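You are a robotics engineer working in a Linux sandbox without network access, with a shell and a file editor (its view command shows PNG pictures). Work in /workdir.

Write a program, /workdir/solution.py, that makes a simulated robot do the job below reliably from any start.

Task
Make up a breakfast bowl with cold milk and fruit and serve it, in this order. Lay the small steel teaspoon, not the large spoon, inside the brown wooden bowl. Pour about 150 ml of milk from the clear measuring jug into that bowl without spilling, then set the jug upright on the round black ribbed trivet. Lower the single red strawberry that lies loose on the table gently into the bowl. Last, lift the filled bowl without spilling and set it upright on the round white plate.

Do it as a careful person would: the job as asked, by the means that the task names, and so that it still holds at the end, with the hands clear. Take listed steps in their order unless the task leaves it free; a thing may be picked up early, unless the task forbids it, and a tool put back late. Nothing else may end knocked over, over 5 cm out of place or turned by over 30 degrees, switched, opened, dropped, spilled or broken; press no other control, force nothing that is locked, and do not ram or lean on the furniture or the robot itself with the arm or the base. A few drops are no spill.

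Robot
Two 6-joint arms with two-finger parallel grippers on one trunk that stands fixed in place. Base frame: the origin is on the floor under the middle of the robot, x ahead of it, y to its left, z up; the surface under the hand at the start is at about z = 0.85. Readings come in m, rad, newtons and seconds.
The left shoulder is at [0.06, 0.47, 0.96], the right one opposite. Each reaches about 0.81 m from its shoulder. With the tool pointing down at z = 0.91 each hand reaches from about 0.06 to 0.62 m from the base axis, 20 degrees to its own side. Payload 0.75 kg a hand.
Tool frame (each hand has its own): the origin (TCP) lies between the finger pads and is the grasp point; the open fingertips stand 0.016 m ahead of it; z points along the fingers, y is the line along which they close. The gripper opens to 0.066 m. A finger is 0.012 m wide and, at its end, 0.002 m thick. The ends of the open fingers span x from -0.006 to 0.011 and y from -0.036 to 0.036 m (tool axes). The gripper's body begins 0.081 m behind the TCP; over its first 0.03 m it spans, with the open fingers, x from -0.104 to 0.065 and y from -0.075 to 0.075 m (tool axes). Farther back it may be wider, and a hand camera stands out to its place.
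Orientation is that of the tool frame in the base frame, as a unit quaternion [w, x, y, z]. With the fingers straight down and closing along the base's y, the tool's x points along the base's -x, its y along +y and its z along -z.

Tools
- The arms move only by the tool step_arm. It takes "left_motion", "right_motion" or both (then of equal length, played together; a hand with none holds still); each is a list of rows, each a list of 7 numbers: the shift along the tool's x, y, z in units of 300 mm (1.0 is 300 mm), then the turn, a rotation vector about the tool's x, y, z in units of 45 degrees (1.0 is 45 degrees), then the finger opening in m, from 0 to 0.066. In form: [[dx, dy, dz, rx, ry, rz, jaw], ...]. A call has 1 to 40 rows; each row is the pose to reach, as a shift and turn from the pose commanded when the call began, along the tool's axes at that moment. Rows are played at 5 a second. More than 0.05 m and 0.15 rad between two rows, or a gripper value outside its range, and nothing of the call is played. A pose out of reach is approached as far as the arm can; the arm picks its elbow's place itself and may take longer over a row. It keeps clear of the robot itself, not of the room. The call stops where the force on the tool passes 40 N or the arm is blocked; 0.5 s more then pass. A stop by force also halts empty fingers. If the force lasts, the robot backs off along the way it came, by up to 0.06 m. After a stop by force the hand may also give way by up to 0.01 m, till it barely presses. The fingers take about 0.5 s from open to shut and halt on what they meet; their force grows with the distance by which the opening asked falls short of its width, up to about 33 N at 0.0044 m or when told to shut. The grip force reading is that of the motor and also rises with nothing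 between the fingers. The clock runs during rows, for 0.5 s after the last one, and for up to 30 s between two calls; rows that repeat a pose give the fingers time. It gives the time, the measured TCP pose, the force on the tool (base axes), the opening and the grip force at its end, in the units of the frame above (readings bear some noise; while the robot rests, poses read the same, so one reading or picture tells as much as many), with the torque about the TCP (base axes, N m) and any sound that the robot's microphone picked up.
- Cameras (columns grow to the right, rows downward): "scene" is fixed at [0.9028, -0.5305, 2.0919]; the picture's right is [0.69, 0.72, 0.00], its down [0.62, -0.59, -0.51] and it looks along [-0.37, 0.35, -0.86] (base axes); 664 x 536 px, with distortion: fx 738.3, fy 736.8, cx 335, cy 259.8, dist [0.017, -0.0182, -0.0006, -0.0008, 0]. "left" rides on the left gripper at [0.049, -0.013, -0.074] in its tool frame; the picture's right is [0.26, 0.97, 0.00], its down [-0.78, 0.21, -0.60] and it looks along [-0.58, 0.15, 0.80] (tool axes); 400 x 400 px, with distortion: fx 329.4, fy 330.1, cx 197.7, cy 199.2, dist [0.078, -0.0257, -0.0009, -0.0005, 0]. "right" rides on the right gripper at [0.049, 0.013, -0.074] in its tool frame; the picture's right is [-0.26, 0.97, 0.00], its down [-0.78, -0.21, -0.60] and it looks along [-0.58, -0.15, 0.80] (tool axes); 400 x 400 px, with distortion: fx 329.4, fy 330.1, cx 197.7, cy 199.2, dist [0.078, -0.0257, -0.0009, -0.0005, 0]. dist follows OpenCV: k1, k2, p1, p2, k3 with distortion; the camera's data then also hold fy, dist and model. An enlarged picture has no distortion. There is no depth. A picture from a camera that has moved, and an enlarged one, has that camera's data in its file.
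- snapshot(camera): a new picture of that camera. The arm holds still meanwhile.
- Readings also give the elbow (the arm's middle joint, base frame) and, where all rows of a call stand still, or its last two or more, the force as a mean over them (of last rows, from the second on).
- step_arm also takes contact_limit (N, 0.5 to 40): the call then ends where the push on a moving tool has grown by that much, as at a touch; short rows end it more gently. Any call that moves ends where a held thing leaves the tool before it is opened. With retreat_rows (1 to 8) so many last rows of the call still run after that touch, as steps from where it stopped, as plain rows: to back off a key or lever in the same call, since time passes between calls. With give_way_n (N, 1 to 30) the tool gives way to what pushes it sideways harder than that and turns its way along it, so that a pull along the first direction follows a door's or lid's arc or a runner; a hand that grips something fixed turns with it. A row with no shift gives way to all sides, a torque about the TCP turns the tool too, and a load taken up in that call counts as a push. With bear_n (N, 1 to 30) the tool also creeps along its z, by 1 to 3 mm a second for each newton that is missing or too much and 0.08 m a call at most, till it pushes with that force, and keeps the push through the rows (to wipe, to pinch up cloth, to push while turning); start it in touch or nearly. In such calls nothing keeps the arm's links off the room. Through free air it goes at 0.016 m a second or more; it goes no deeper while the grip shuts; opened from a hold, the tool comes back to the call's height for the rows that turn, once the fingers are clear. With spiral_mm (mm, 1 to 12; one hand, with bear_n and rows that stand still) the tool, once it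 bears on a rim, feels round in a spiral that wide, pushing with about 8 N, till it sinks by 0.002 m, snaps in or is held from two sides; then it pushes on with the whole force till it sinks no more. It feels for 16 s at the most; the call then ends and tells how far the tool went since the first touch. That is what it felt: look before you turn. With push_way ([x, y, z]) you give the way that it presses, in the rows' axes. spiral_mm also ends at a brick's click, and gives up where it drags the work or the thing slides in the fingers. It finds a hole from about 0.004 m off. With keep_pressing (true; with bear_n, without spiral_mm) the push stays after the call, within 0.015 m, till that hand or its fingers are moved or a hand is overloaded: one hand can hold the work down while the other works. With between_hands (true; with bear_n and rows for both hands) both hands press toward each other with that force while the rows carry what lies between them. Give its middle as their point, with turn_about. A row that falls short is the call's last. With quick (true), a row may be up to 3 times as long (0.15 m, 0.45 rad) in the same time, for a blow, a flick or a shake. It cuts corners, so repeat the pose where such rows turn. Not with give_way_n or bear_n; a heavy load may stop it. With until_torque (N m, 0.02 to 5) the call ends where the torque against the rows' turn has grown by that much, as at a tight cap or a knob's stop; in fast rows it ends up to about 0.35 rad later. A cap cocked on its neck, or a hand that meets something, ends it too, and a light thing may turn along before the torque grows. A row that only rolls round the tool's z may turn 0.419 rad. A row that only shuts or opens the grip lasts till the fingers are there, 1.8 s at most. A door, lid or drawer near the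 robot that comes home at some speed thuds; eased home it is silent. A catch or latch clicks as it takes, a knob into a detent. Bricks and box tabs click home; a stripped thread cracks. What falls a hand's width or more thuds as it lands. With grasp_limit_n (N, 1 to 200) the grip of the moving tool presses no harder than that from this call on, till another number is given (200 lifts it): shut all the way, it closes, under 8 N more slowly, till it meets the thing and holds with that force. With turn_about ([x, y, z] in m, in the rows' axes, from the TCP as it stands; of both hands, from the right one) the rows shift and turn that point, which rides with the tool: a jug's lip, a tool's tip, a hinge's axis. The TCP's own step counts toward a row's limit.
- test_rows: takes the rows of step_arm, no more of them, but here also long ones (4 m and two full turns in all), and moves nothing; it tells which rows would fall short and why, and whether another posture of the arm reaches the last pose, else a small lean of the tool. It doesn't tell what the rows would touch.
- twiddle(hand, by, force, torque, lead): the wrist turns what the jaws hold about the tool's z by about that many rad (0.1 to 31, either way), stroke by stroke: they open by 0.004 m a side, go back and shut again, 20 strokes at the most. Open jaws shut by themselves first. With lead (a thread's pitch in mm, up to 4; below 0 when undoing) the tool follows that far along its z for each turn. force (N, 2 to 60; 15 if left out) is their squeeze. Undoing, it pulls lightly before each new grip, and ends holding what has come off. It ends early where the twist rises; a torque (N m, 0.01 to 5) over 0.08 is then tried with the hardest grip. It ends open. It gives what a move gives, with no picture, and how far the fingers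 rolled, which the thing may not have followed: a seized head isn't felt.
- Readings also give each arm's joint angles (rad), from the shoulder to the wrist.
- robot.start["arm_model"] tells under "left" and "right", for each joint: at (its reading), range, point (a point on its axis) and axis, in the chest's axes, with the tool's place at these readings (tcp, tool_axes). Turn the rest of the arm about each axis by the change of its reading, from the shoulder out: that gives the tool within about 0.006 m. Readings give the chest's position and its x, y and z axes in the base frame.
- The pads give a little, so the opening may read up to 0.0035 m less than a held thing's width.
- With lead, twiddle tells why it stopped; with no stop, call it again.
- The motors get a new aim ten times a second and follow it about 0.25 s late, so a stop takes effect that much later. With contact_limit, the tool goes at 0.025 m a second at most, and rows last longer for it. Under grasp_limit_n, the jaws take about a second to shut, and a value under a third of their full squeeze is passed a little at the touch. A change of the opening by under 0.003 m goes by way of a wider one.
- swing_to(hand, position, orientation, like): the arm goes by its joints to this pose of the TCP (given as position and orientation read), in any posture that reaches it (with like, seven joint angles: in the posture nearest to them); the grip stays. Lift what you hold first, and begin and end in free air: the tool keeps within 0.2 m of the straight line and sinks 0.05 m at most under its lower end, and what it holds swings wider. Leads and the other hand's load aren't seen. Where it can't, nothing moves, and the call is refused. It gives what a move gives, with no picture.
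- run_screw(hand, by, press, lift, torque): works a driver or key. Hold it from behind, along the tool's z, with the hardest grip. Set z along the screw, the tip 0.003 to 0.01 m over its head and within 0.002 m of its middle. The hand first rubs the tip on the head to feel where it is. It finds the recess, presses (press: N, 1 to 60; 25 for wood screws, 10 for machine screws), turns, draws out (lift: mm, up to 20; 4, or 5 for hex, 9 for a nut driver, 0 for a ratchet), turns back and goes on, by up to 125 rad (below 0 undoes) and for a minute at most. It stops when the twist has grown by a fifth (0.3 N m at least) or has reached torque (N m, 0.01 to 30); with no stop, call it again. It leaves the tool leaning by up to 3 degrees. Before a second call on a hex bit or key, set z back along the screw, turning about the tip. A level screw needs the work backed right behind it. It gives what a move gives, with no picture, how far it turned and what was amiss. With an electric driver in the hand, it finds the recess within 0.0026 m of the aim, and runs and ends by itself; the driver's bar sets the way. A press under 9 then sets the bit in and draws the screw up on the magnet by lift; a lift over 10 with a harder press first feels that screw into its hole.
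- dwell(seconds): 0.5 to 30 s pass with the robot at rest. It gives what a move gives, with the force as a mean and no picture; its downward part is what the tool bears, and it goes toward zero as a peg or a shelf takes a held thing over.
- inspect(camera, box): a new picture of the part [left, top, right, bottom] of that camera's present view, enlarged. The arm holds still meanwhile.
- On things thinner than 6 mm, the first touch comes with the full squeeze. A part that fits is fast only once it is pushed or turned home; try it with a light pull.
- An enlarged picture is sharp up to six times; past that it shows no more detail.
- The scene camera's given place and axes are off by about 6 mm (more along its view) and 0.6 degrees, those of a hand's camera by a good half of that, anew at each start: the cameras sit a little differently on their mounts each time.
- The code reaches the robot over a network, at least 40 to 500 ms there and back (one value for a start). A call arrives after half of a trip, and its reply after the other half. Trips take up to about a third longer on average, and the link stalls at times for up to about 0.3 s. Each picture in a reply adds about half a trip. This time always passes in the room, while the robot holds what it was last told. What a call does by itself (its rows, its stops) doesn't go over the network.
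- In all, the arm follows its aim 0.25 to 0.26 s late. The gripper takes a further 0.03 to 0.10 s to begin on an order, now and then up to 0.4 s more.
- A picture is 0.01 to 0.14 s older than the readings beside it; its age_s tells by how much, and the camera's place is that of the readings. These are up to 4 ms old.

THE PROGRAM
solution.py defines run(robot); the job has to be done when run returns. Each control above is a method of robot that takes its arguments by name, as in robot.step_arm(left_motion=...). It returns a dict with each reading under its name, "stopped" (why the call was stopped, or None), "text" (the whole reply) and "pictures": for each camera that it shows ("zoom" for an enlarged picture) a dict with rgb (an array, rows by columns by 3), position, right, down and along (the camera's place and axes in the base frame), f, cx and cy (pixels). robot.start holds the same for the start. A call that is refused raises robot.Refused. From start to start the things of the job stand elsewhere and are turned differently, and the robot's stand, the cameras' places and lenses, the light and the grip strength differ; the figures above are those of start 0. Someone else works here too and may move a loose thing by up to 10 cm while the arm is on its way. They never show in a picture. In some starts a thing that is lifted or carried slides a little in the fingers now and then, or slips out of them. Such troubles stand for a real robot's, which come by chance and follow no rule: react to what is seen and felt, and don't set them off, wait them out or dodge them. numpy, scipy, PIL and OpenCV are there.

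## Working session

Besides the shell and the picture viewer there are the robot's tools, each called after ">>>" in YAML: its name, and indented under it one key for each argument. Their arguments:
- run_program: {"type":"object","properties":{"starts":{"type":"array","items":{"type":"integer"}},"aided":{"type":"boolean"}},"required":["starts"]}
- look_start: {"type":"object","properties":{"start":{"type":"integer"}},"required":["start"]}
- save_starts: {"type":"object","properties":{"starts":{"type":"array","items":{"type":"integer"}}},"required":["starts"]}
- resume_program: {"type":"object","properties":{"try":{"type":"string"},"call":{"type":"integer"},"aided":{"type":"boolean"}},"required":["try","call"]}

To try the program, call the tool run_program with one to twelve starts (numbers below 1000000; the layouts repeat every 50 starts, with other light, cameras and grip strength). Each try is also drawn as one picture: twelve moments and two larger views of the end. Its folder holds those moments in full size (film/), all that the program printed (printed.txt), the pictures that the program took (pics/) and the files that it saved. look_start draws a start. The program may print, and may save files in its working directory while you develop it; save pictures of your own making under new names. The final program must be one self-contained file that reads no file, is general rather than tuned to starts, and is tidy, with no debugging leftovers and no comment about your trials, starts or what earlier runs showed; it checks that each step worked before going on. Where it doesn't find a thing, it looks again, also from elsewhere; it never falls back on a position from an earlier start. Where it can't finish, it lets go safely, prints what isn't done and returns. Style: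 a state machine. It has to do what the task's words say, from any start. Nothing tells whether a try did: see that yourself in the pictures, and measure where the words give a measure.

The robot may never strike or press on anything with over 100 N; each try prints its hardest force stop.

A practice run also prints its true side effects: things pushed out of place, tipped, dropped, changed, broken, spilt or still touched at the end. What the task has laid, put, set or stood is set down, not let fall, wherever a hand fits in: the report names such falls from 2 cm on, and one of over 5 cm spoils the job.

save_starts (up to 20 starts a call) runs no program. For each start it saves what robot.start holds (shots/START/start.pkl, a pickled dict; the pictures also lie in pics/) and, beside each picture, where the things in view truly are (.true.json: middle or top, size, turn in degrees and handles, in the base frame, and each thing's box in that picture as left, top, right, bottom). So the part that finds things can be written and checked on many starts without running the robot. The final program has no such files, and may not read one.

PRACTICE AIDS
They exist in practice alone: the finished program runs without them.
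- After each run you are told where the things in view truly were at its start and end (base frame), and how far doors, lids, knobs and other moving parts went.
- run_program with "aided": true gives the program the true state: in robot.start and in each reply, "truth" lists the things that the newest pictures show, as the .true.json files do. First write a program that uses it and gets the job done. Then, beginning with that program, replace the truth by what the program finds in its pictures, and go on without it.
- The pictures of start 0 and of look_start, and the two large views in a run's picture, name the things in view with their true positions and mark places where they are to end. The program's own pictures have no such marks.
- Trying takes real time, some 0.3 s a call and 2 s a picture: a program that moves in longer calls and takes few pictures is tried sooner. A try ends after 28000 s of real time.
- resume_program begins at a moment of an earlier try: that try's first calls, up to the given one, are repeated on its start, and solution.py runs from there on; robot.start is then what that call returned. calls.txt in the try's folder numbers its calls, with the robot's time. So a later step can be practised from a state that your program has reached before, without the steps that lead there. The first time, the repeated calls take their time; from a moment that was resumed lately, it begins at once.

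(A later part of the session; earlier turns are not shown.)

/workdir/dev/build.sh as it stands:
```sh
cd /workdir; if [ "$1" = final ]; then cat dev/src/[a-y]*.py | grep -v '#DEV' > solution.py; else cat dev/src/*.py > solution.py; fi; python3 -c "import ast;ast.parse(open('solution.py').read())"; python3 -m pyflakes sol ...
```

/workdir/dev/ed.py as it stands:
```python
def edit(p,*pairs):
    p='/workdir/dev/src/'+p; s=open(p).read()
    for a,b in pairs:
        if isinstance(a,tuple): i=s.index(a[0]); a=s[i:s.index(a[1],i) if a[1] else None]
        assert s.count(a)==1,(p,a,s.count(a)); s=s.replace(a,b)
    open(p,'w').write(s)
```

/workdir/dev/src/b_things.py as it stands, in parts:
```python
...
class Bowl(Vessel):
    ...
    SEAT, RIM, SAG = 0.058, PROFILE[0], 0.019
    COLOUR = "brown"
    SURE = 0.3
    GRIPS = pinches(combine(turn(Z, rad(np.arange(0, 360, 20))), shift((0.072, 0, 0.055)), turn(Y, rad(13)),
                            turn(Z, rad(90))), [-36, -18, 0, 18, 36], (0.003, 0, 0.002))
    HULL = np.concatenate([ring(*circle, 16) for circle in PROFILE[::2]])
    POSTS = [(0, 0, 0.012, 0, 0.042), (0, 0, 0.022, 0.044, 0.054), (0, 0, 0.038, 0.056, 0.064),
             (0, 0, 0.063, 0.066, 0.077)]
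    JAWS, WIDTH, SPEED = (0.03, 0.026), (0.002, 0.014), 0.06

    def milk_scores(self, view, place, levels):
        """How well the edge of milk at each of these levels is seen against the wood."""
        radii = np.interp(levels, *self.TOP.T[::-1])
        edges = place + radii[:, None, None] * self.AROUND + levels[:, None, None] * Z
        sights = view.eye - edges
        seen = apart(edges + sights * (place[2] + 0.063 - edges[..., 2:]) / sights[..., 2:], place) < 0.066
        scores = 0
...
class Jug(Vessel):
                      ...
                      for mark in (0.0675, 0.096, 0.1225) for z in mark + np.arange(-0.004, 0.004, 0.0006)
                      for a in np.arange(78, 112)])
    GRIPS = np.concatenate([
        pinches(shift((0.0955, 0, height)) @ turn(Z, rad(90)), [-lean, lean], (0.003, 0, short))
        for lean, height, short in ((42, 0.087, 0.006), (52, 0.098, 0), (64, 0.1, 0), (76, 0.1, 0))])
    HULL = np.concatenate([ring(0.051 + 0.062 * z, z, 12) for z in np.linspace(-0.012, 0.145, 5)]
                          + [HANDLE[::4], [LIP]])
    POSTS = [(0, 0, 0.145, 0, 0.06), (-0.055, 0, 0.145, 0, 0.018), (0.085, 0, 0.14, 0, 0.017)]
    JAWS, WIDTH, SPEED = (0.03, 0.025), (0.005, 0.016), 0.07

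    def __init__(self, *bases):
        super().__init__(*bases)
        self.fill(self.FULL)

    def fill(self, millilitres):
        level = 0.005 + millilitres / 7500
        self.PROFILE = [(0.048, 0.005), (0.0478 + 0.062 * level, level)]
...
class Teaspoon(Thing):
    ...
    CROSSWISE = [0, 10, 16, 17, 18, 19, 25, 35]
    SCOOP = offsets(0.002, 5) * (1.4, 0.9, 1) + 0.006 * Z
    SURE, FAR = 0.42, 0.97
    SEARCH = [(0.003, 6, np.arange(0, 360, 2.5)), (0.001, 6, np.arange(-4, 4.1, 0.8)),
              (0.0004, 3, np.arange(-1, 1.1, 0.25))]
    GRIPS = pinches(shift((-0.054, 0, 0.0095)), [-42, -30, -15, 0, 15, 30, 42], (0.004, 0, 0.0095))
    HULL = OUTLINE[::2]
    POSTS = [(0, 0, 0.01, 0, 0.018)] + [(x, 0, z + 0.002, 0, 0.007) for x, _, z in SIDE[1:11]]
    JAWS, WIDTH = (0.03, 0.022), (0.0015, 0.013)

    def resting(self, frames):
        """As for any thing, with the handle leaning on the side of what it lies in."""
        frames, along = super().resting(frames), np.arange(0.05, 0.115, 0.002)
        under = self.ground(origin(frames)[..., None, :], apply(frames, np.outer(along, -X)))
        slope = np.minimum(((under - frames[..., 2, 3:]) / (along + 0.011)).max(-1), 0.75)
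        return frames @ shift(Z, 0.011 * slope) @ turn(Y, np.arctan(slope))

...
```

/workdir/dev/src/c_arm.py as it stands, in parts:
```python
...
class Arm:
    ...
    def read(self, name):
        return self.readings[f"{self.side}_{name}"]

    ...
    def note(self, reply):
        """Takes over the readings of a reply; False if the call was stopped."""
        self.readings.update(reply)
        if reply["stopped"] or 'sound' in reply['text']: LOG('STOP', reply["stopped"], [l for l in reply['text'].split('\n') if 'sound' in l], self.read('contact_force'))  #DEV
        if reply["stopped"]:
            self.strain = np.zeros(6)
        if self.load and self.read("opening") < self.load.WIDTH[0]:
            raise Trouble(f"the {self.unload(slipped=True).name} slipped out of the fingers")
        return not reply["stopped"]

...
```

```bash
cd /workdir && cat dev/src/d_plan.py
```

```text
# ---------------------------------------------------------------- planning

APPROACH = 0.07
LIFT = 0.035
TIGHT = 10  # The cost of a way that may brush something.
ALL_ROUND = turn(Z, rad(np.arange(0, 360, 15)))


def descents(frames, height):
    """For each frame, the way down onto it from that height."""
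    return shift(Z, np.linspace(height, 0, 3)) @ frames[:, None]


def tipped(degrees):
    """The jug's frame when tipped so far, in a frame at the bowl whose x points toward the jug."""
    back = np.interp(degrees, [0, 30, 45, 60], [0.095, 0.05, 0.03, 0.02])
    high = np.interp(degrees, [0, 15, 30, 45, 60], [0.183, 0.173, 0.153, 0.126, 0.1])
    return shift(X, back) @ shift(Z, high) @ turn(Y, -rad(degrees)) @ shift(-Jug.LIP)


def segment_distance(points, start, end):
    along, points = (end - start)[..., None, :], points - start[..., None, :]
    share = np.clip((points * along).sum(-1) / (along ** 2).sum(-1), 0, 1)
    return norm(points - share[..., None] * along, axis=-1)


class Planner:
    """Chooses grips, postures and ways that are in reach and keep clear of the other things.

    A stage is a stack of alternatives, each a short run of frames for the held thing.
    """

    def __init__(self, arms, things):
        self.arms, self.things = arms, things
        self.tried = []

    @staticmethod
    def limbs(tool, joints):
        """Points along the forearm and the back of the hand."""
        elbow, wrist, palm = joints[..., 2, :], joints[..., 3, :], apply(tool, -0.13 * Z)
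        return np.concatenate([np.linspace(elbow, wrist, 7, axis=-2), np.linspace(wrist, palm, 3, axis=-2)], -2)

    def points(self, arm, q):
        tool, joints, _ = arm.kin.chain(q)
        return np.concatenate([apply(tool, arm.hand(OPEN)), self.limbs(tool, joints)], -2)

    def swept(self, arm, frames):
        """Points that the arm and its load pass while that goes through these frames."""
        return np.vstack([*self.points(arm, arm.solve(frames @ arm.grip)), *apply(frames, arm.load.HULL)])

    def distance(self, points, arm, skip, solid=False):
        """From the nearest of the points to anything but this arm and the things in skip; solid fills hollows."""
        other = self.arms[arm is self.arms[0]]
        tool, joints, _ = other.kin.chain(other.q)
        posts = [thing.posts for thing in self.things if thing.frame is not None and thing not in skip]
        posts.append([(*point + 0.04 * Z, 0, 0.06) for point in self.limbs(tool, joints)[::2]])
        posts.append([(*apply(tool, -0.07 * Z) + 0.08 * Z, 0, 0.12), (*arm.kin.shoulder + 0.03 * Z, 0, 0.085)])
        least = np.inf
        for *top, inner, outer in np.concatenate(posts):
            radius, above = apart(points, top), points[..., 2] - top[2]
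            beside = radius - outer if solid or not inner else np.maximum(radius - outer, inner - radius)
            outside = np.hypot(np.maximum(beside, 0), np.maximum(above, 0))
            least = np.minimum(least, outside + np.minimum(np.maximum(beside, above), 0))
        return least.min(-1)

    def clearance(self, arm, q, thing=None, grip=None, support=None):
        """The free space in each posture, about a hand that is empty, at a thing or gripping it."""
        tool, joints, _ = arm.kin.chain(q)
        tool = nudge(tool, arm.error.at(q))
        jaw = OPEN if thing is None else thing.JAWS[grip is not None]
        hand, limbs = apply(tool, arm.hand(jaw)), self.limbs(tool, joints)
        fingers, body = np.split(hand, [-len(arm.BODY)], -2)
        lowest = (body if thing else hand)[..., 2].min(-1)
        moving = [thing] if grip is None else [thing, *thing.contents]
        gaps = [self.distance(fingers, arm, moving), self.distance(body, arm, moving, solid=True),
                self.distance(limbs, arm, moving) - 0.035, lowest - TABLE, limbs[..., 2].min(-1) - TABLE - 0.04]
        if grip is not None:
            load = apply(tool @ inverse(grip), thing.HULL)
            gaps.append(self.distance(load, arm, [*moving, support, *(support.contents if support else [])]))
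            hand = np.concatenate([hand, load], -2)
        for link in (1, 2):
            gaps.append(segment_distance(hand, joints[..., link, :], joints[..., link + 1, :]).min(-1) - 0.035)
        return np.min(gaps, 0)

    def rate(self, arm, tools, branch, *held):
        """The postures for these runs of poses and how awkward each run is; infinite if impossible."""
        paths, cost = arm.kin.solve(tools, branch), np.full(len(tools), np.inf)
        hopeful = arm.kin.room(paths) > -0.101
        hopeful &= norm(apply(tools, -arm.kin.hand * Z) - arm.kin.shoulder, axis=-1).max(1) < 0.62
        if hopeful.any():
            paths[hopeful] = arm.solve(tools[hopeful], branch)
            room, free = arm.kin.room(paths[hopeful]), self.clearance(arm, paths[hopeful], *held).min(1)
            awkward = np.maximum(1 - room / 0.25, 0) ** 2 + 3 * np.maximum(1 - free / 0.025, 0) ** 2
            awkward += 6 * np.maximum(0.9 + arm.kin.crook - paths[hopeful, :, 2].min(1), 0) ** 2
            cost[hopeful] = np.where((room > 0) & (free > -0.005), awkward + TIGHT * (free < 0.002), np.inf)
        return paths, cost

    def carry(self, arm, thing, grip, q, start, end):
        """Postures that take a thing from one frame to another, level and low where that can be."""
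        spin = gap(start, end)[5]
        share = np.linspace(0, 1, 25)
        aside = np.cross(Z, unit(origin(end) - origin(start)))
        ways = [(6 * rise + abs(bulge) + 0.03 * abs(yaw), rise, bulge, yaw)
                for rise in (0, 0.02, 0.06, 0.1)
                for bulge in (0, 0.04, -0.04, 0.09, -0.09, 0.15, -0.15)
                for yaw in (spin, spin - np.copysign(2 * np.pi, spin))]
        runs = []
        for _, rise, bulge, yaw in ways:
            rest = gap(start, turn(Z, -yaw) @ end)[3:]
            places = np.linspace(origin(start), origin(end), 25) + np.outer(np.sin(np.pi * share), bulge * aside)
            places[:, 2] = places[:, 2].max() + rise
            across = shift(places) @ turn(Z, share * yaw) @ turn(rest, share) @ pose(start[:3, :3])
            runs.append(np.r_[shift(origin(across[0]) - origin(start), share[3::5]) @ start, across,
                              shift(origin(across[-1]) - origin(end), share[20::-5]) @ end])
        paths, cost = self.rate(arm, np.array(runs) @ grip, np.sign(q[4]), thing, grip)
        cost += [3 * way[0] for way in ways]
        return paths[np.argmin(cost)], cost.min()

    def deliver(self, arm, thing, grip, q, start, stages):
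        """The cost of all the (stage, support) to come, the first one's frames and the way there."""
        if not stages:
            return 0, None, None
        stage, support = stages[0]
        paths, cost = self.rate(arm, stage @ grip, np.sign(q[4]), thing, grip, support)
        cost += 0.05 * np.abs(paths[:, 0] - q).sum(1)
        best = (np.inf, None, None)
        for i in np.argsort(cost)[:10]:
            if cost[i] + 0.3 * len(stages) >= best[0]:
                break
            way, effort = self.carry(arm, thing, grip, q, start, stage[i, 0])
            if cost[i] + effort < best[0]:
                effort += self.deliver(arm, thing, grip, paths[i, 0], stage[i, 0], stages[1:])[0]
            best = min(best, (cost[i] + effort, stage[i], way), key=lambda plan: plan[0])
        return best

    def take(self, thing, stages):
        """The arm, grip and posture to start from that best serve all the (stage, support) to come."""
        grips, frame = thing.GRIPS, thing.frame
        lifted = shift(Z, LIFT) @ frame
        tools = np.stack([frame @ grips @ shift(Z, -APPROACH), frame @ grips, lifted @ grips], 1)
        worn = np.array([max(sum(np.array_equal(grip, tried) for tried in self.tried) - 1, 0) for grip in grips])
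        choices = []
        for arm in self.arms:
            for branch in (1, -1):
                paths, cost = self.rate(arm, tools, branch, thing)
                cost += 1 + grips[:, 2, 2] + 0.5 * worn
                for i in np.flatnonzero(np.isfinite(cost)):
                    hope, q = cost[i], paths[i, -1]
                    for stage, support in stages:
                        postures, costs = self.rate(arm, stage @ grips[i], branch, thing, grips[i], support)
                        costs += 0.05 * np.abs(postures[:, 0] - q).sum(1)
                        hope, q = hope + costs.min(), postures[np.argmin(costs), 0]
                    choices.append((hope, cost[i], arm, grips[i], paths[i]))
        best = (np.inf, None, None, None)
        for count, (hope, cost, arm, grip, path) in enumerate(sorted(choices, key=lambda choice: choice[0])):
            if hope + 0.2 >= best[0] or count > (5 if np.isfinite(best[0]) else 20):
                break
            cost += self.deliver(arm, thing, grip, path[-1], lifted, stages)[0]
            best = min(best, (cost, arm, grip, path[0]), key=lambda plan: plan[0])
        self.tried.append(best[2])
        return best

    def transit(self, arm, goal):
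        """Postures up, across and down that take the empty hand to the posture goal."""
        needed = min(0.04, self.clearance(arm, np.array([arm.q, goal])).min() - 0.004)
        ways = []
        for height in np.arange(0.95, 1.41, 0.05):
            up, down = (arm.kin.raised(q, np.linspace(0, max(height - arm.kin.chain(q)[1][-1, 2], 0), 8))
                        for q in (arm.q, goal))
            way = up, np.linspace(up[-1], down[-1], 40), down[::-1]
            free = [self.clearance(arm, part) for part in way]
            spare = min(np.concatenate(free).min() - needed, free[1][4:-4].min() - 0.04)
            ways.append((min(spare, 0) - 0.01 * height, way))
        return max(ways, key=lambda way: way[0])[1]

    def vantage(self, arm, target, like, shunned):
        """A posture like the given one whose camera looks at the target, away from the shunned points."""
        above = turn(Y, rad(201)) @ shift([(0.08, 0, -0.24), (0.1, 0, -0.3)])
        tools = combine(shift(target), ALL_ROUND[::2], turn(Y, rad([15, 30, 42])), ALL_ROUND[::2], above)
        paths, cost = self.rate(arm, tools[:, None], np.sign(like[4]))
        cost += 0.06 * np.abs(paths[:, 0] - like)[:, 3:].sum(1) + apart(apply(tools, -0.07 * Z), target)
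        if shunned is not None:
            cost += 20 * np.maximum(0.12 - KDTree(shunned).query(self.points(arm, paths[:, 0]))[0].min(1), 0)
        return paths[np.argmin(cost), 0] if np.isfinite(cost.min()) else None
```

```bash
cd /workdir && cat > dev/t_width.py <<'EOF'
import glob,re,collections,numpy as np
D=collections.defaultdict(list)
for f in sorted(glob.glob('runs/0*/log.txt')):
    st=None
    for l in open(f):
        if l.startswith('=='): st=l.split()[1]
        m=re.match(r'\s+width (\S+) (\S+)',l)
        if m: D[st].append((float(m[1]),float(m[2]),f.split('/')[1]))
        m=re.match(r'\s+(lifted|brought) .* (\S+)$',l)
        if m:
            try: D[st+' '+m[1]].append((float(m[2]),0,f.split('/')[1]))
            except: pass
for k,v in D.items():
    v.sort(); print(k,len(v),' '.join('%.1f'%(x[0]*1000) for x in v))
    print('    ',v[:4])
EOF
python3 dev/t_width.py; grep -h "STOP\|slipped" runs/0*/log.txt | cut -c1-200 | sort | uniq -c | sort -rn | head -40
```

```text
TAKE_SPOON 102 0.0 0.0 0.0 0.0 0.0 0.0 0.0 0.0 0.0 0.0 0.0 0.0 1.8 4.7 4.8 4.8 4.9 5.0 5.0 5.1 5.1 5.1 5.1 5.1 5.1 5.2 5.2 5.2 5.2 5.2 5.3 5.3 5.3 5.3 5.3 5.3 5.3 5.3 5.3 5.3 5.3 5.3 5.3 5.3 5.3 5.3 5.3 5.3 5.3 5.3 5.3 5.3 5.3 5.3 5.3 5.3 5.3 5.4 5.4 5.4 5.4 5.4 5.4 5.4 5.5 5.5 5.5 5.5 5.5 5.5 5.5 5.5 5.5 5.5 5.5 5.6 5.6 5.6 5.6 5.6 5.6 5.6 5.6 5.6 5.6 5.6 5.6 5.6 5.6 5.6 5.6 5.6 5.7 5.7 5.7 5.7 5.7 5.8 5.8 5.8 5.8 5.8
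     [(0.0, 15.6, '014_start132'), (0.0, 15.7, '014_start132'), (0.0, 16.0, '014_start132'), (0.0, 16.0, '014_start132')]
TAKE_SPOON lifted 87 1.8 2.0 4.7 4.8 4.8 4.9 5.0 5.0 5.1 5.1 5.1 5.1 5.1 5.2 5.2 5.2 5.2 5.3 5.3 5.3 5.3 5.3 5.3 5.3 5.3 5.3 5.3 5.3 5.3 5.3 5.3 5.3 5.3 5.3 5.3 5.3 5.3 5.3 5.3 5.3 5.3 5.3 5.3 5.3 5.4 5.4 5.4 5.4 5.4 5.4 5.5 5.5 5.5 5.5 5.5 5.5 5.5 5.5 5.5 5.5 5.5 5.5 5.6 5.6 5.6 5.6 5.6 5.6 5.6 5.6 5.6 5.6 5.6 5.6 5.6 5.6 5.6 5.7 5.7 5.7 5.7 5.7 5.8 5.8 5.8 5.8 5.8
     [(0.0018, 0, '019_start135'), (0.002, 0, '012_start111'), (0.0047, 0, '013_start118'), (0.0048, 0, '013_start108')]
LAY_SPOON brought 83 1.8 2.0 4.7 4.8 4.8 4.9 5.0 5.0 5.0 5.1 5.1 5.1 5.1 5.1 5.2 5.2 5.2 5.3 5.3 5.3 5.3 5.3 5.3 5.3 5.3 5.3 5.3 5.3 5.3 5.3 5.3 5.3 5.3 5.3 5.3 5.3 5.3 5.3 5.3 5.3 5.3 5.3 5.3 5.3 5.3 5.4 5.4 5.4 5.4 5.4 5.4 5.4 5.4 5.5 5.5 5.5 5.5 5.5 5.5 5.5 5.5 5.6 5.6 5.6 5.6 5.6 5.6 5.6 5.6 5.6 5.6 5.6 5.6 5.6 5.7 5.7 5.7 5.7 5.8 5.8 5.8 5.8 6.0
     [(0.0018, 0, '019_start135'), (0.002, 0, '012_start111'), (0.0047, 0, '013_start118'), (0.0048, 0, '013_start108')]
TAKE_JUG 75 6.5 6.5 6.6 6.7 8.0 8.0 8.2 8.3 8.3 8.4 8.6 8.6 8.7 8.7 8.7 8.7 8.9 8.9 8.9 9.0 9.0 9.1 9.1 9.2 9.3 9.4 9.5 9.5 9.5 9.5 9.5 9.5 9.5 9.5 9.6 9.6 9.6 9.6 9.6 9.6 9.6 9.6 9.6 9.6 9.6 9.6 9.6 9.6 9.6 9.7 9.7 9.7 9.7 9.7 9.7 9.7 9.7 9.7 9.8 9.8 9.8 9.8 9.9 9.9 9.9 9.9 9.9 9.9 9.9 9.9 9.9 9.9 10.0 10.0 10.0
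     [(0.0065, 29.2, '014_start124'), (0.0065, 32.0, '019_start101'), (0.0066, 33.1, '019_start36'), (0.0067, 28.8, '017_start124')]
TAKE_JUG lifted 75 6.4 6.5 6.5 6.5 8.0 8.3 8.3 8.4 8.4 8.6 8.6 8.7 8.8 8.8 8.8 8.9 8.9 9.0 9.0 9.0 9.1 9.1 9.2 9.2 9.3 9.3 9.4 9.4 9.4 9.4 9.5 9.5 9.5 9.5 9.5 9.5 9.5 9.5 9.5 9.5 9.5 9.5 9.5 9.6 9.6 9.6 9.6 9.6 9.6 9.6 9.6 9.6 9.6 9.6 9.6 9.6 9.6 9.6 9.7 9.7 9.7 9.7 9.7 9.7 9.7 9.9 9.9 9.9 9.9 9.9 9.9 10.0 10.0 10.1 10.6
     [(0.0064, 0, '019_start36'), (0.0065, 0, '014_start124'), (0.0065, 0, '017_start124'), (0.0065, 0, '019_start101')]
POUR brought 72 6.2 6.4 6.5 6.5 8.0 8.0 8.1 8.3 8.3 8.4 8.6 8.7 8.8 8.8 8.8 8.9 8.9 9.0 9.1 9.1 9.2 9.2 9.2 9.2 9.3 9.3 9.4 9.5 9.5 9.5 9.5 9.5 9.5 9.5 9.5 9.5 9.6 9.6 9.6 9.6 9.6 9.6 9.6 9.6 9.6 9.6 9.6 9.6 9.6 9.6 9.7 9.7 9.7 9.7 9.7 9.7 9.7 9.9 9.9 9.9 9.9 9.9 9.9 9.9 9.9 10.0 10.0 10.2 10.2 10.2 10.6 10.9
     [(0.0062, 0, '019_start101'), (0.0064, 0, '019_start36'), (0.0065, 0, '014_start124'), (0.0065, 0, '017_start124')]
STAND_JUG brought 72 5.6 6.1 6.2 6.2 6.2 6.3 6.5 7.7 7.7 8.0 8.0 8.1 8.4 8.5 8.5 8.6 8.6 8.6 8.7 8.7 8.8 8.9 8.9 9.0 9.0 9.1 9.1 9.2 9.2 9.2 9.2 9.2 9.3 9.3 9.3 9.3 9.3 9.4 9.4 9.4 9.4 9.4 9.4 9.4 9.5 9.5 9.5 9.5 9.5 9.5 9.5 9.5 9.5 9.5 9.5 9.5 9.6 9.6 9.6 9.6 9.6 9.6 9.6 9.6 9.6 9.6 9.6 9.6 9.7 9.7 9.7 9.7
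     [(0.0056, 0, '013_start116'), (0.0061, 0, '014_start143'), (0.0062, 0, '017_start144'), (0.0062, 0, '019_start101')]
TAKE_BERRY 72 30.4 30.6 30.6 30.6 30.7 30.7 30.7 30.7 30.8 30.8 30.8 30.8 30.9 30.9 30.9 31.0 31.0 31.0 31.0 31.1 31.1 31.1 31.1 31.1 31.1 31.1 31.1 31.1 31.1 31.2 31.2 31.2 31.2 31.2 31.2 31.2 31.2 31.2 31.2 31.2 31.2 31.2 31.2 31.2 31.2 31.2 31.2 31.3 31.3 31.3 31.3 31.3 31.3 31.3 31.4 31.4 31.4 31.4 31.4 31.4 31.4 31.4 31.4 31.5 31.5 31.5 31.5 31.6 31.6 31.6 31.7 31.9
     [(0.0304, 4.3, '013_start108'), (0.0306, 5.1, '018_start2'), (0.0306, 6.0, '017_start200'), (0.0306, 6.4, '012_start106')]
TAKE_BERRY lifted 72 30.4 30.5 30.6 30.6 30.6 30.7 30.7 30.7 30.7 30.7 30.8 30.8 30.8 30.9 30.9 30.9 31.0 31.0 31.0 31.0 31.0 31.1 31.1 31.1 31.1 31.1 31.1 31.1 31.1 31.2 31.2 31.2 31.2 31.2 31.2 31.2 31.2 31.2 31.2 31.2 31.2 31.2 31.2 31.2 31.2 31.2 31.2 31.2 31.3 31.3 31.3 31.3 31.3 31.3 31.4 31.4 31.4 31.4 31.4 31.4 31.4 31.4 31.4 31.4 31.5 31.5 31.5 31.5 31.6 31.6 31.7 31.9
     [(0.0304, 0, '013_start108'), (0.0305, 0, '017_start124'), (0.0306, 0, '012_start106'), (0.0306, 0, '017_start200')]
LOWER_BERRY brought 72 30.3 30.4 30.5 30.5 30.5 30.6 30.6 30.6 30.7 30.7 30.7 30.8 30.8 30.8 30.9 30.9 30.9 30.9 31.0 31.0 31.0 31.0 31.0 31.0 31.1 31.1 31.1 31.1 31.1 31.1 31.1 31.2 31.2 31.2 31.2 31.2 31.2 31.2 31.2 31.2 31.2 31.2 31.2 31.2 31.2 31.2 31.2 31.2 31.2 31.3 31.3 31.3 31.3 31.3 31.3 31.4 31.4 31.4 31.4 31.4 31.4 31.4 31.4 31.4 31.5 31.5 31.5 31.5 31.6 31.6 31.7 31.9
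     [(0.0303, 0, '017_start200'), (0.0304, 0, '013_start108'), (0.0305, 0, '014_start124'), (0.0305, 0, '017_start124')]
TAKE_BOWL 73 4.6 4.8 4.8 4.8 4.8 4.9 4.9 4.9 5.0 5.0 5.0 5.0 5.1 5.1 5.1 5.1 5.2 5.2 5.2 5.3 5.3 5.3 5.3 5.3 5.3 5.3 5.3 5.3 5.3 5.3 5.3 5.3 5.5 5.5 5.5 5.5 5.5 5.6 5.6 5.6 5.6 5.6 5.6 5.6 5.7 5.7 5.7 5.7 5.8 5.8 5.8 5.9 5.9 5.9 5.9 6.0 6.0 6.0 6.0 6.0 6.1 6.1 6.2 6.2 6.2 6.2 6.2 6.2 6.3 6.3 6.4 6.4 6.6
     [(0.0046, 33.0, '013_start144'), (0.0048, 30.0, '014_start143'), (0.0048, 32.7, '012_start129'), (0.0048, 32.9, '015_start142')]
TAKE_BOWL lifted 73 4.6 4.6 4.6 4.6 4.6 4.6 4.6 4.7 4.7 4.8 4.8 4.8 4.8 4.8 4.8 4.8 4.8 4.8 4.9 4.9 5.0 5.0 5.0 5.0 5.0 5.0 5.0 5.1 5.1 5.2 5.3 5.3 5.3 5.3 5.3 5.3 5.3 5.3 5.3 5.4 5.4 5.4 5.4 5.5 5.5 5.5 5.5 5.5 5.6 5.6 5.6 5.6 5.6 5.6 5.7 5.7 5.7 5.7 5.7 5.7 5.8 5.8 5.8 5.8 5.8 5.9 5.9 5.9 5.9 6.0 6.0 6.0 6.0
     [(0.0046, 0, '012_start106'), (0.0046, 0, '013_start112'), (0.0046, 0, '014_start126'), (0.0046, 0, '015_start119')]
SERVE brought 71 4.6 4.6 4.6 4.6 4.6 4.6 4.7 4.7 4.7 4.8 4.8 4.8 4.8 4.8 4.8 4.8 4.8 4.9 4.9 4.9 5.0 5.0 5.0 5.0 5.0 5.0 5.0 5.1 5.1 5.1 5.2 5.3 5.3 5.3 5.3 5.3 5.3 5.3 5.3 5.3 5.4 5.4 5.4 5.4 5.5 5.5 5.5 5.5 5.6 5.6 5.6 5.6 5.6 5.6 5.6 5.7 5.7 5.7 5.7 5.7 5.8 5.8 5.8 5.8 5.8 5.9 5.9 5.9 6.0 6.0 6.1
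     [(0.0046, 0, '012_start106'), (0.0046, 0, '013_start112'), (0.0046, 0, '014_start126'), (0.0046, 0, '015_start140')]
FETCH_BOWL 14 4.6 4.6 4.8 4.8 5.0 5.0 5.0 5.0 5.1 5.5 5.6 5.9 6.0 6.1
     [(0.0046, 24.2, '018_start5'), (0.0046, 33.2, '018_start2'), (0.0048, 29.9, '015_start145'), (0.0048, 33.2, '014_start191')]
FETCH_BOWL lifted 14 4.5 4.5 4.6 4.6 4.6 4.6 4.6 4.6 4.8 5.1 5.4 5.6 5.6 5.9
     [(0.0045, 0, '014_start191'), (0.0045, 0, '018_start10'), (0.0046, 0, '015_start145'), (0.0046, 0, '018_start10')]
PARK_BOWL brought 14 4.5 4.5 4.6 4.6 4.6 4.6 4.6 4.8 4.8 5.1 5.4 5.6 5.6 5.9
     [(0.0045, 0, '014_start191'), (0.0045, 0, '018_start10'), (0.0046, 0, '015_start145'), (0.0046, 0, '018_start130')]
      5 TROUBLE the teaspoon slipped out of the fingers
      3 TROUBLE the jug slipped out of the fingers
      2 TROUBLE the wooden bowl slipped out of the fingers
      1 STOP stopped in row 9 (left hand): the held thing left the tool; the commanded pose is now the measured one [] [10.8, -18.5, 1.6]
      1 STOP stopped in row 8 (right hand): the held thing left the tool; the commanded pose is now the measured one [] [8.5, 12.4, 2.4]
      1 STOP stopped in row 7 (right hand): the held thing left the tool; the commanded pose is now the measured one [] [-11.2, -7.2, -4.5]
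      1 STOP stopped in row 6 (left hand): the force on the tool passed its limit at 40 N (the readings are from after the stop); the commanded pose is now the measured one [] [-28.2, 10.4, -5.2]
      1 STOP stopped in row 5 (left hand): the force on the tool passed its limit at 40 N (the readings are from after the stop); the commanded pose is now the measured one [] [-17.9, 7.5, -5.2]
      1 STOP stopped in row 5 (left hand): the force on the tool passed its limit at 40 N (the readings are from after the stop); the commanded pose is now the measured one [] [-15.6, 6.5, -4.9]
      1 STOP stopped in row 4 (right hand): the held thing left the tool; the commanded pose is now the measured one [] [-8.1, -7.4, -4.8]
      1 STOP stopped in row 4 (left hand): the force on the tool passed its limit at 41 N (the readings are from after the stop); the commanded pose is now the measured one [] [2.8, -2.6, -0.2]
      1 STOP stopped in row 4 (left hand): the force on the tool passed its limit at 40 N (the readings are from after the stop); the commanded pose is now the measured one [] [6.1, -3.1, -0.8]
      1 STOP stopped in row 4 (left hand): the force on the tool passed its limit at 40 N (the readings are from after the stop); the commanded pose is now the measured one [] [2.5, -1.6, -0.9]
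      1 STOP stopped in row 4 (left hand): the force on the tool passed its limit at 40 N (the readings are from after the stop); the commanded pose is now the measured one [] [1.1, -0.4, 0.2]
      1 STOP stopped in row 4 (left hand): the force on the tool passed its limit at 40 N (the readings are from after the stop); the commanded pose is now the measured one [] [-7.7, 2.8, -2.8]
      1 STOP stopped in row 3 (left hand): the force on the tool passed its limit at 46 N (the readings are from after the stop); the commanded pose is now the measured one [] [-2.1, -1.5, 1.4]
      1 STOP stopped in row 3 (left hand): the force on the tool passed its limit at 40 N (the readings are from after the stop); the commanded pose is now the measured one [] [-5.2, 1.6, -1.4]
      1 STOP stopped in row 3 (left hand): the force on the tool passed its limit at 40 N (the readings are from after the stop); the commanded pose is now the measured one [] [-4.2, -0.1, -2.4]
      1 STOP stopped in row 3 (left hand): the force on the tool passed its limit at 40 N (the readings are from after the stop); the commanded pose is now the measured one [] [-3.6, 1.4, -0.9]
      1 STOP stopped in row 3 (left hand): the force on the tool passed its limit at 40 N (the readings are from after the stop); the commanded pose is now the measured one [] [-3.0, -0.8, -2.3]
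      1 STOP stopped in row 2 (right hand): the held thing left the tool; the commanded pose is now the measured one [] [2.5, 2.9, 2.3]
      1 STOP stopped in row 19 (left hand): the force on the tool passed its limit at 41 N (the readings are from after the stop); the commanded pose is now the measured one [] [3.0, 2.4, -0.4]
      1 STOP stopped in row 13 (left hand): the held thing left the tool; the commanded pose is now the measured one [] [18.4, -11.6, 1.4]
      1 STOP stopped in row 12 (left hand): the held thing left the tool; the commanded pose is now the measured one [] [18.3, -8.0, -2.4]
      1 STOP stopped in row 10 (right hand): the held thing left the tool; the commanded pose is now the measured one [] [-11.5, -13.6, -4.9]
      1 STOP stopped in row 1 (right hand): the held thing left the tool; the commanded pose is now the measured one [] [3.5, 3.6, 1.0]
      1 STOP stopped in row 1 (right hand): the held thing left the tool; the commanded pose is now the measured one [] [-2.4, -2.6, -1.3]
      1 STOP stopped in row 1 (right hand): the force on the tool passed its limit at 40 N (the readings are from after the stop); the commanded pose is now the measured one [] [10.4, 11.4, 2.3]
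      1 STOP stopped in row 1 (left hand): the held thing left the tool; the commanded pose is now the measured one [] [0.2, -0.3, 0.7]
```

```bash
cd /workdir && grep -l "no way there" runs/*/printed.txt; python3 - <<'EOF'
exec(open('dev/ed.py').read())
edit('b_things.py',("(0.03, 0.025), (0.005, 0.016), 0.07","(0.03, 0.025), (0.002, 0.016), 0.07"),
 ("(0.03, 0.022), (0.0015, 0.013)","(0.03, 0.022), (0.0008, 0.013)"),
 ("(0.03, 0.026), (0.002, 0.014), 0.06","(0.03, 0.026), (0.0015, 0.014), 0.06"))
edit('c_arm.py',("self.read('contact_force'))  #DEV\n        if reply[\"stopped\"]:","self.read('contact_force'), self.read('opening'))  #DEV\n        if self.load: LOG('      opening', self.load.name, self.read('opening'))  #DEV\n        if reply[\"stopped\"]:"))
EOF
sh dev/build.sh
```

```text
runs/020_start213/printed.txt
1757 solution.py
```

>>> run_program:
  starts: [213,220,223,215,212,214]
  aided: true

```text
start 213: the program ran to its end; ended at 965 s after 438 calls; force stops 0; side effects: none; picture: runs/022_start213/film.png
truly, at the start (base frame, m): teaspoon middle [0.278, -0.015, 0.857], turned 104.0 degrees; wooden bowl middle [0.445, -0.053, 0.882], turned 43.0 degrees; measuring jug middle [0.338, 0.181, 0.922], turned 48.0 degrees; trivet top [0.64, 0.19, 0.868], turned -86.0 degrees; strawberry middle [0.295, -0.258, 0.863], turned -117.0 degrees; side plate middle [0.482, -0.317, 0.86], turned -48.0 degrees
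truly, at the end (base frame, m): teaspoon middle [0.489, -0.347, 0.898], turned 102.0 degrees; wooden bowl middle [0.492, -0.326, 0.888], turned 1.0 degrees; measuring jug middle [0.641, 0.194, 0.94], turned 91.0 degrees; trivet top [0.64, 0.19, 0.868], turned -86.0 degrees; strawberry middle [0.478, -0.337, 0.879], turned 174.0 degrees; side plate middle [0.482, -0.317, 0.86], turned -48.0 degrees
truly, parts that move: kitchen scale tare button slides from 0 (shut) to 2 (open) mm: -0 at the start, -0 to -0 on the way, -0 at the end; left hot plate heat dial turns from 210 (shut) to 0 (open) degrees: 210 at the start, 210 to 210 on the way, 210 at the end; right hot plate heat dial turns from 210 (shut) to 0 (open) degrees: 210 at the start, 210 to 210 on the way, 210 at the end; dial turns from 0 (shut) to 355 (open) degrees: 0 at the start, 0 to 0 on the way, 0 at the end
While trying to see where the teaspoon is: the teaspoon is not to be seen.
While trying to pick up the teaspoon: the teaspoon is no longer where it was.
While trying to pick up the teaspoon: the teaspoon is no longer where it was.
While trying to pick up the teaspoon: the teaspoon is no longer where it was.
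While trying to pick up the strawberry: the strawberry is no longer where it was.
Breakfast is served, with about 186 ml of milk.

start 220: the program ran to its end; ended at 569 s after 278 calls; force stops 0; side effects: none; picture: runs/022_start220/film.png
truly, at the start (base frame, m): teaspoon middle [0.292, -0.072, 0.857], turned -80.0 degrees; wooden bowl middle [0.434, -0.015, 0.882], turned 3.0 degrees; measuring jug middle [0.322, 0.29, 0.922], turned 173.0 degrees; trivet top [0.675, 0.2, 0.868], turned -110.0 degrees; strawberry middle [0.295, -0.295, 0.863], turned -127.0 degrees; side plate middle [0.48, -0.331, 0.86], turned 75.0 degrees; kitchen scale tare button middle [0.664, -0.305, 0.869], slid to -0.0 (shut 0.0, open 0.002)
truly, at the end (base frame, m): teaspoon middle [0.51, -0.304, 0.901], turned -125.0 degrees; wooden bowl middle [0.485, -0.324, 0.888], turned -22.0 degrees; measuring jug middle [0.662, 0.196, 0.94], turned -162.0 degrees; trivet top [0.675, 0.2, 0.868], turned -110.0 degrees; strawberry middle [0.46, -0.357, 0.881], turned 33.0 degrees; side plate middle [0.48, -0.331, 0.86], turned 75.0 degrees
truly, parts that move: kitchen scale tare button slides from 0 (shut) to 2 (open) mm: -0 at the start, -0 to -0 on the way, -0 at the end; left hot plate heat dial turns from 210 (shut) to 0 (open) degrees: 210 at the start, 210 to 210 on the way, 210 at the end
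Breakfast is served, with about 140 ml of milk.

start 223: the program ran to its end; ended at 416 s after 300 calls; force stops 0; side effects: none; picture: runs/022_start223/film.png
truly, at the start (base frame, m): teaspoon middle [0.29, -0.122, 0.857], turned -90.0 degrees; wooden bowl middle [0.412, -0.102, 0.882], turned 168.0 degrees; measuring jug middle [0.309, 0.211, 0.922], turned -67.0 degrees; trivet top [0.686, 0.145, 0.868], turned 145.0 degrees; strawberry middle [0.298, -0.281, 0.863], turned -126.0 degrees; side plate middle [0.472, -0.333, 0.86], turned -178.0 degrees
truly, at the end (base frame, m): teaspoon middle [0.501, -0.309, 0.901], turned -126.0 degrees; wooden bowl middle [0.477, -0.331, 0.888], turned 142.0 degrees; measuring jug middle [0.701, 0.157, 0.94], turned 91.0 degrees; trivet top [0.686, 0.145, 0.868], turned 145.0 degrees; strawberry middle [0.457, -0.369, 0.882], turned 56.0 degrees; side plate middle [0.472, -0.333, 0.86], turned -178.0 degrees
truly, parts that move: kitchen scale tare button slides from 0 (shut) to 2 (open) mm: -0 at the start, -0 to -0 on the way, -0 at the end; left hot plate heat dial turns from 210 (shut) to 0 (open) degrees: 210 at the start, 210 to 210 on the way, 210 at the end; dial turns from 0 (shut) to 355 (open) degrees: 0 at the start, 0 to 0 on the way, 0 at the end
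While trying to set the jug on the trivet: the jug slid in the fingers.
While trying to set the bowl on the plate: the wooden bowl slid in the fingers.
Breakfast is served, with about 155 ml of milk.

start 215: the program ran to its end; ended at 515 s after 328 calls; force stops 0; side effects: none; picture: runs/022_start215/film.png
truly, at the start (base frame, m): teaspoon middle [0.255, 0.006, 0.857], turned -103.0 degrees; wooden bowl middle [0.402, 0.018, 0.882], turned 1.0 degrees; measuring jug middle [0.386, 0.296, 0.922], turned -90.0 degrees; trivet top [0.597, 0.241, 0.868], turned -49.0 degrees; strawberry middle [0.254, -0.205, 0.863], turned -170.0 degrees; side plate middle [0.505, -0.288, 0.86], turned -83.0 degrees; trivet middle [0.597, 0.241, 0.859], turned -49.0 degrees
truly, at the end (base frame, m): teaspoon middle [0.519, -0.262, 0.901], turned -122.0 degrees; wooden bowl middle [0.505, -0.289, 0.888], turned -32.0 degrees; measuring jug middle [0.583, 0.234, 0.94], turned -135.0 degrees; trivet top [0.597, 0.241, 0.868], turned -49.0 degrees; strawberry middle [0.493, -0.33, 0.881], turned 76.0 degrees; side plate middle [0.505, -0.288, 0.86], turned -83.0 degrees
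truly, parts that move: kitchen scale tare button slides from 0 (shut) to 2 (open) mm: -0 at the start, -0 to -0 on the way, -0 at the end; left hot plate heat dial turns from 210 (shut) to 0 (open) degrees: 210 at the start, 210 to 210 on the way, 210 at the end
While trying to pour the milk: the jug slipped out of the fingers.
Breakfast is served, with about 153 ml of milk.

start 212: the program ran to its end; ended at 438 s after 281 calls; force stops 0; side effects: none; picture: runs/022_start212/film.png
truly, at the start (base frame, m): teaspoon middle [0.316, 0.003, 0.857], turned 75.0 degrees; wooden bowl middle [0.45, -0.039, 0.882], turned -90.0 degrees; measuring jug middle [0.328, 0.171, 0.922], turned 167.0 degrees; trivet top [0.549, 0.301, 0.868], turned -103.0 degrees; strawberry middle [0.297, -0.201, 0.863], turned -152.0 degrees; side plate middle [0.43, -0.239, 0.86], turned -90.0 degrees; trivet middle [0.549, 0.301, 0.859], turned -103.0 degrees
truly, at the end (base frame, m): teaspoon middle [0.444, -0.223, 0.898], turned -100.0 degrees; wooden bowl middle [0.429, -0.239, 0.888], turned -140.0 degrees; measuring jug middle [0.537, 0.287, 0.94], turned -136.0 degrees; strawberry middle [0.405, -0.261, 0.882], turned 18.0 degrees; side plate middle [0.43, -0.239, 0.86], turned -90.0 degrees
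truly, parts that move: kitchen scale tare button slides from 0 (shut) to 2 (open) mm: -0 at the start, -0 to -0 on the way, -0 at the end; left hot plate heat dial turns from 210 (shut) to 0 (open) degrees: 210 at the start, 210 to 210 on the way, 210 at the end
While trying to set the bowl on the plate: the wooden bowl slid in the fingers.
Breakfast is served, with about 149 ml of milk.

start 214: the program ran to its end; ended at 488 s after 310 calls; force stops 0; side effects: none; picture: runs/022_start214/film.png
truly, at the start (base frame, m): teaspoon middle [0.321, 0.01, 0.857], turned 134.0 degrees; wooden bowl middle [0.525, -0.014, 0.882], turned 87.0 degrees; measuring jug middle [0.406, 0.184, 0.922], turned -27.0 degrees; trivet top [0.678, 0.249, 0.868], turned 7.0 degrees; strawberry middle [0.342, -0.156, 0.863], turned -2.0 degrees; side plate middle [0.526, -0.332, 0.86], turned 18.0 degrees
truly, at the end (base frame, m): teaspoon middle [0.547, -0.351, 0.9], turned 134.0 degrees; wooden bowl middle [0.531, -0.33, 0.888], turned 56.0 degrees; measuring jug middle [0.68, 0.263, 0.94], turned 106.0 degrees; trivet top [0.678, 0.249, 0.868], turned 7.0 degrees; strawberry middle [0.513, -0.297, 0.878], turned 22.0 degrees; side plate middle [0.526, -0.332, 0.86], turned 18.0 degrees
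truly, parts that move: kitchen scale tare button slides from 0 (shut) to 2 (open) mm: -0 at the start, -0 to -0 on the way, -0 at the end; left hot plate heat dial turns from 210 (shut) to 0 (open) degrees: 210 at the start, 210 to 210 on the way, 210 at the end; right hot plate heat dial turns from 210 (shut) to 0 (open) degrees: 210 at the start, 210 to 210 on the way, 210 at the end
While trying to set the bowl on the plate: the wooden bowl slid in the fingers.
Breakfast is served, with about 153 ml of milk.
```

```bash
cd /workdir && awk '/== POUR/,/== STAND_JUG/' runs/022_start213/log.txt | grep -v "^      step\|look \|opening" | cut -c1-170; echo; grep -h "settled" runs/0*/log.txt | wc -l; grep -h "served" runs/01[2-9]*/printed.txt runs/02*/printed.txt | grep -o "[0-9]* ml" | sort -n | awk '{printf "%s ",$1}'
```

```text
== POUR 686.1 cpu 314.7468 wall 1089.4356
   present plate 536 share 1.0 ratio 2.7831
   present trivet 536 share 1.0 ratio 2.0848
   present wooden bowl 536 share 1.0 ratio 1.4999
   present strawberry 536 share 1.0 ratio 1.1494
   carry 0.2991 height 0.04
   hang 0.0161 0.8543 0.0415 [8.0 8.1 -11.4 | 4.3 -4.2 0.0]
   part [0.6 0.2 5.5 | -0.7 -0.1 0.0] bend 2.2112
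   hang 0.0198 0.6178 0.063 [6.8 9.0 -15.5 | 4.8 -3.6 -0.0]
   part [0.6 0.9 0.5 | -0.1 0.3 -0.0] bend 2.0208
   hang 0.0134 0.6011 0.0205 [3.3 6.7 -10.4 | 3.6 -1.8 -0.0]
   part [0.6 -0.9 -0.4 | 0.1 0.3 -0.1] bend 1.8283
   hang 0.0096 0.6277 0.0 [2.2 7.2 -6.4 | 3.8 -1.2 -0.0]
   brought #123 true-est [-6 7 -6] yaw 0 tilt 5/0.3 0.0047
   left look: no match
   gone? #125 true-est [-10 12 1] yaw 43 tilt 0/0.0
   present wooden bowl 400 share 0.0 ratio 0.0
   present wooden bowl 536 share 1.0 ratio 1.7882
   right look: no match
   right look: no match
      milk 0.4866 [0.7 -0.3 0.0 | 0.0 0.0 0.0] 0.0983 0.0098
   right look: no match
      milk 0.495 [0.7 -0.3 0.0 | 0.0 0.0 0.0] 0.1073 0.01
   pour 52.5 ml 0 t 712.8 #130 true-est [-7 4 -3] yaw -3 tilt 57/52.8
   right look: no match
      milk 0.4815 [0.7 -0.3 0.0 | 0.0 0.0 0.0] 0.103 0.0098
   pour 55.0 ml 0 t 715.2 #132 true-est [-7 3 -3] yaw -3 tilt 59/54.6
   right look: no match
      milk 0.4811 [0.7 -0.6 0.0 | 0.0 0.0 0.0] 0.115 0.0098
   pour 57.5 ml 0 t 717.7 #134 true-est [-6 3 -3] yaw -3 tilt 62/57.4
   right look: no match
      milk 0.473 [0.7 -0.3 0.0 | 0.0 0.0 0.0] 0.215 0.0106
   pour 60.0 ml 0 t 720.2 #136 true-est [-6 4 -3] yaw -4 tilt 64/59.7
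   right look: no match
      milk 0.4781 [0.3 0.0 0.0 | 0.0 0.0 0.0] 0.1906 0.0188
   pour 62.5 ml 0 t 722.5 #138 true-est [-6 3 -2] yaw -4 tilt 67/62.6
   right look: no match
      milk 0.5019 [0.6 -0.3 0.0 | 0.0 0.0 0.0] 0.2356 0.0212
   pour 65.0 ml 0 t 725.0 #140 true-est [-5 3 -2] yaw -4 tilt 69/64.9
   right look: no match
      milk 0.4613 [0.7 -0.4 0.0 | 0.0 0.0 0.0] 0.2406 0.0256
   pour 67.5 ml 0 t 727.5 #142 true-est [-5 3 -2] yaw -5 tilt 72/67.3
   right look: no match
      milk 0.4776 [0.6 0.0 0.0 | 0.0 0.0 0.0] 0.1886 0.0298
   pour 70.0 ml 0 t 730.0 #144 true-est [-5 3 -3] yaw -5 tilt 74/70.0
   right look: no match
      milk 0.4992 [0.7 -0.3 0.0 | 0.0 0.0 0.0] 0.3181 0.031
   pour 72.5 ml 174.3205 t 732.4 #146 true-est [-5 3 -2] yaw -6 tilt 77/72.2
   right look: no match
      milk 0.5521 [0.7 -0.3 0.0 | 0.0 0.0 0.0] 0.5422 0.032
   settled 185.567
== STAND_JUG 750.0 cpu 326.811 wall 1331.0604

81
140 140 140 144 144 144 144 144 146 146 146 146 149 149 149 149 149 149 149 149 149 149 149 149 149 149 149 149 149 149 149 149 149 151 151 151 151 151 151 151 151 151 153 153 153 153 153 153 153 153 153 153 153 153 153 153 153 153 153 153 153 153 153 155 155 155 155 155 155 155 155 155 155 155 155 155 157 157 157 157 157 157 157 157 157 157 157 157 157 157 159 159 159 159 159 159 159 161 186 
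```

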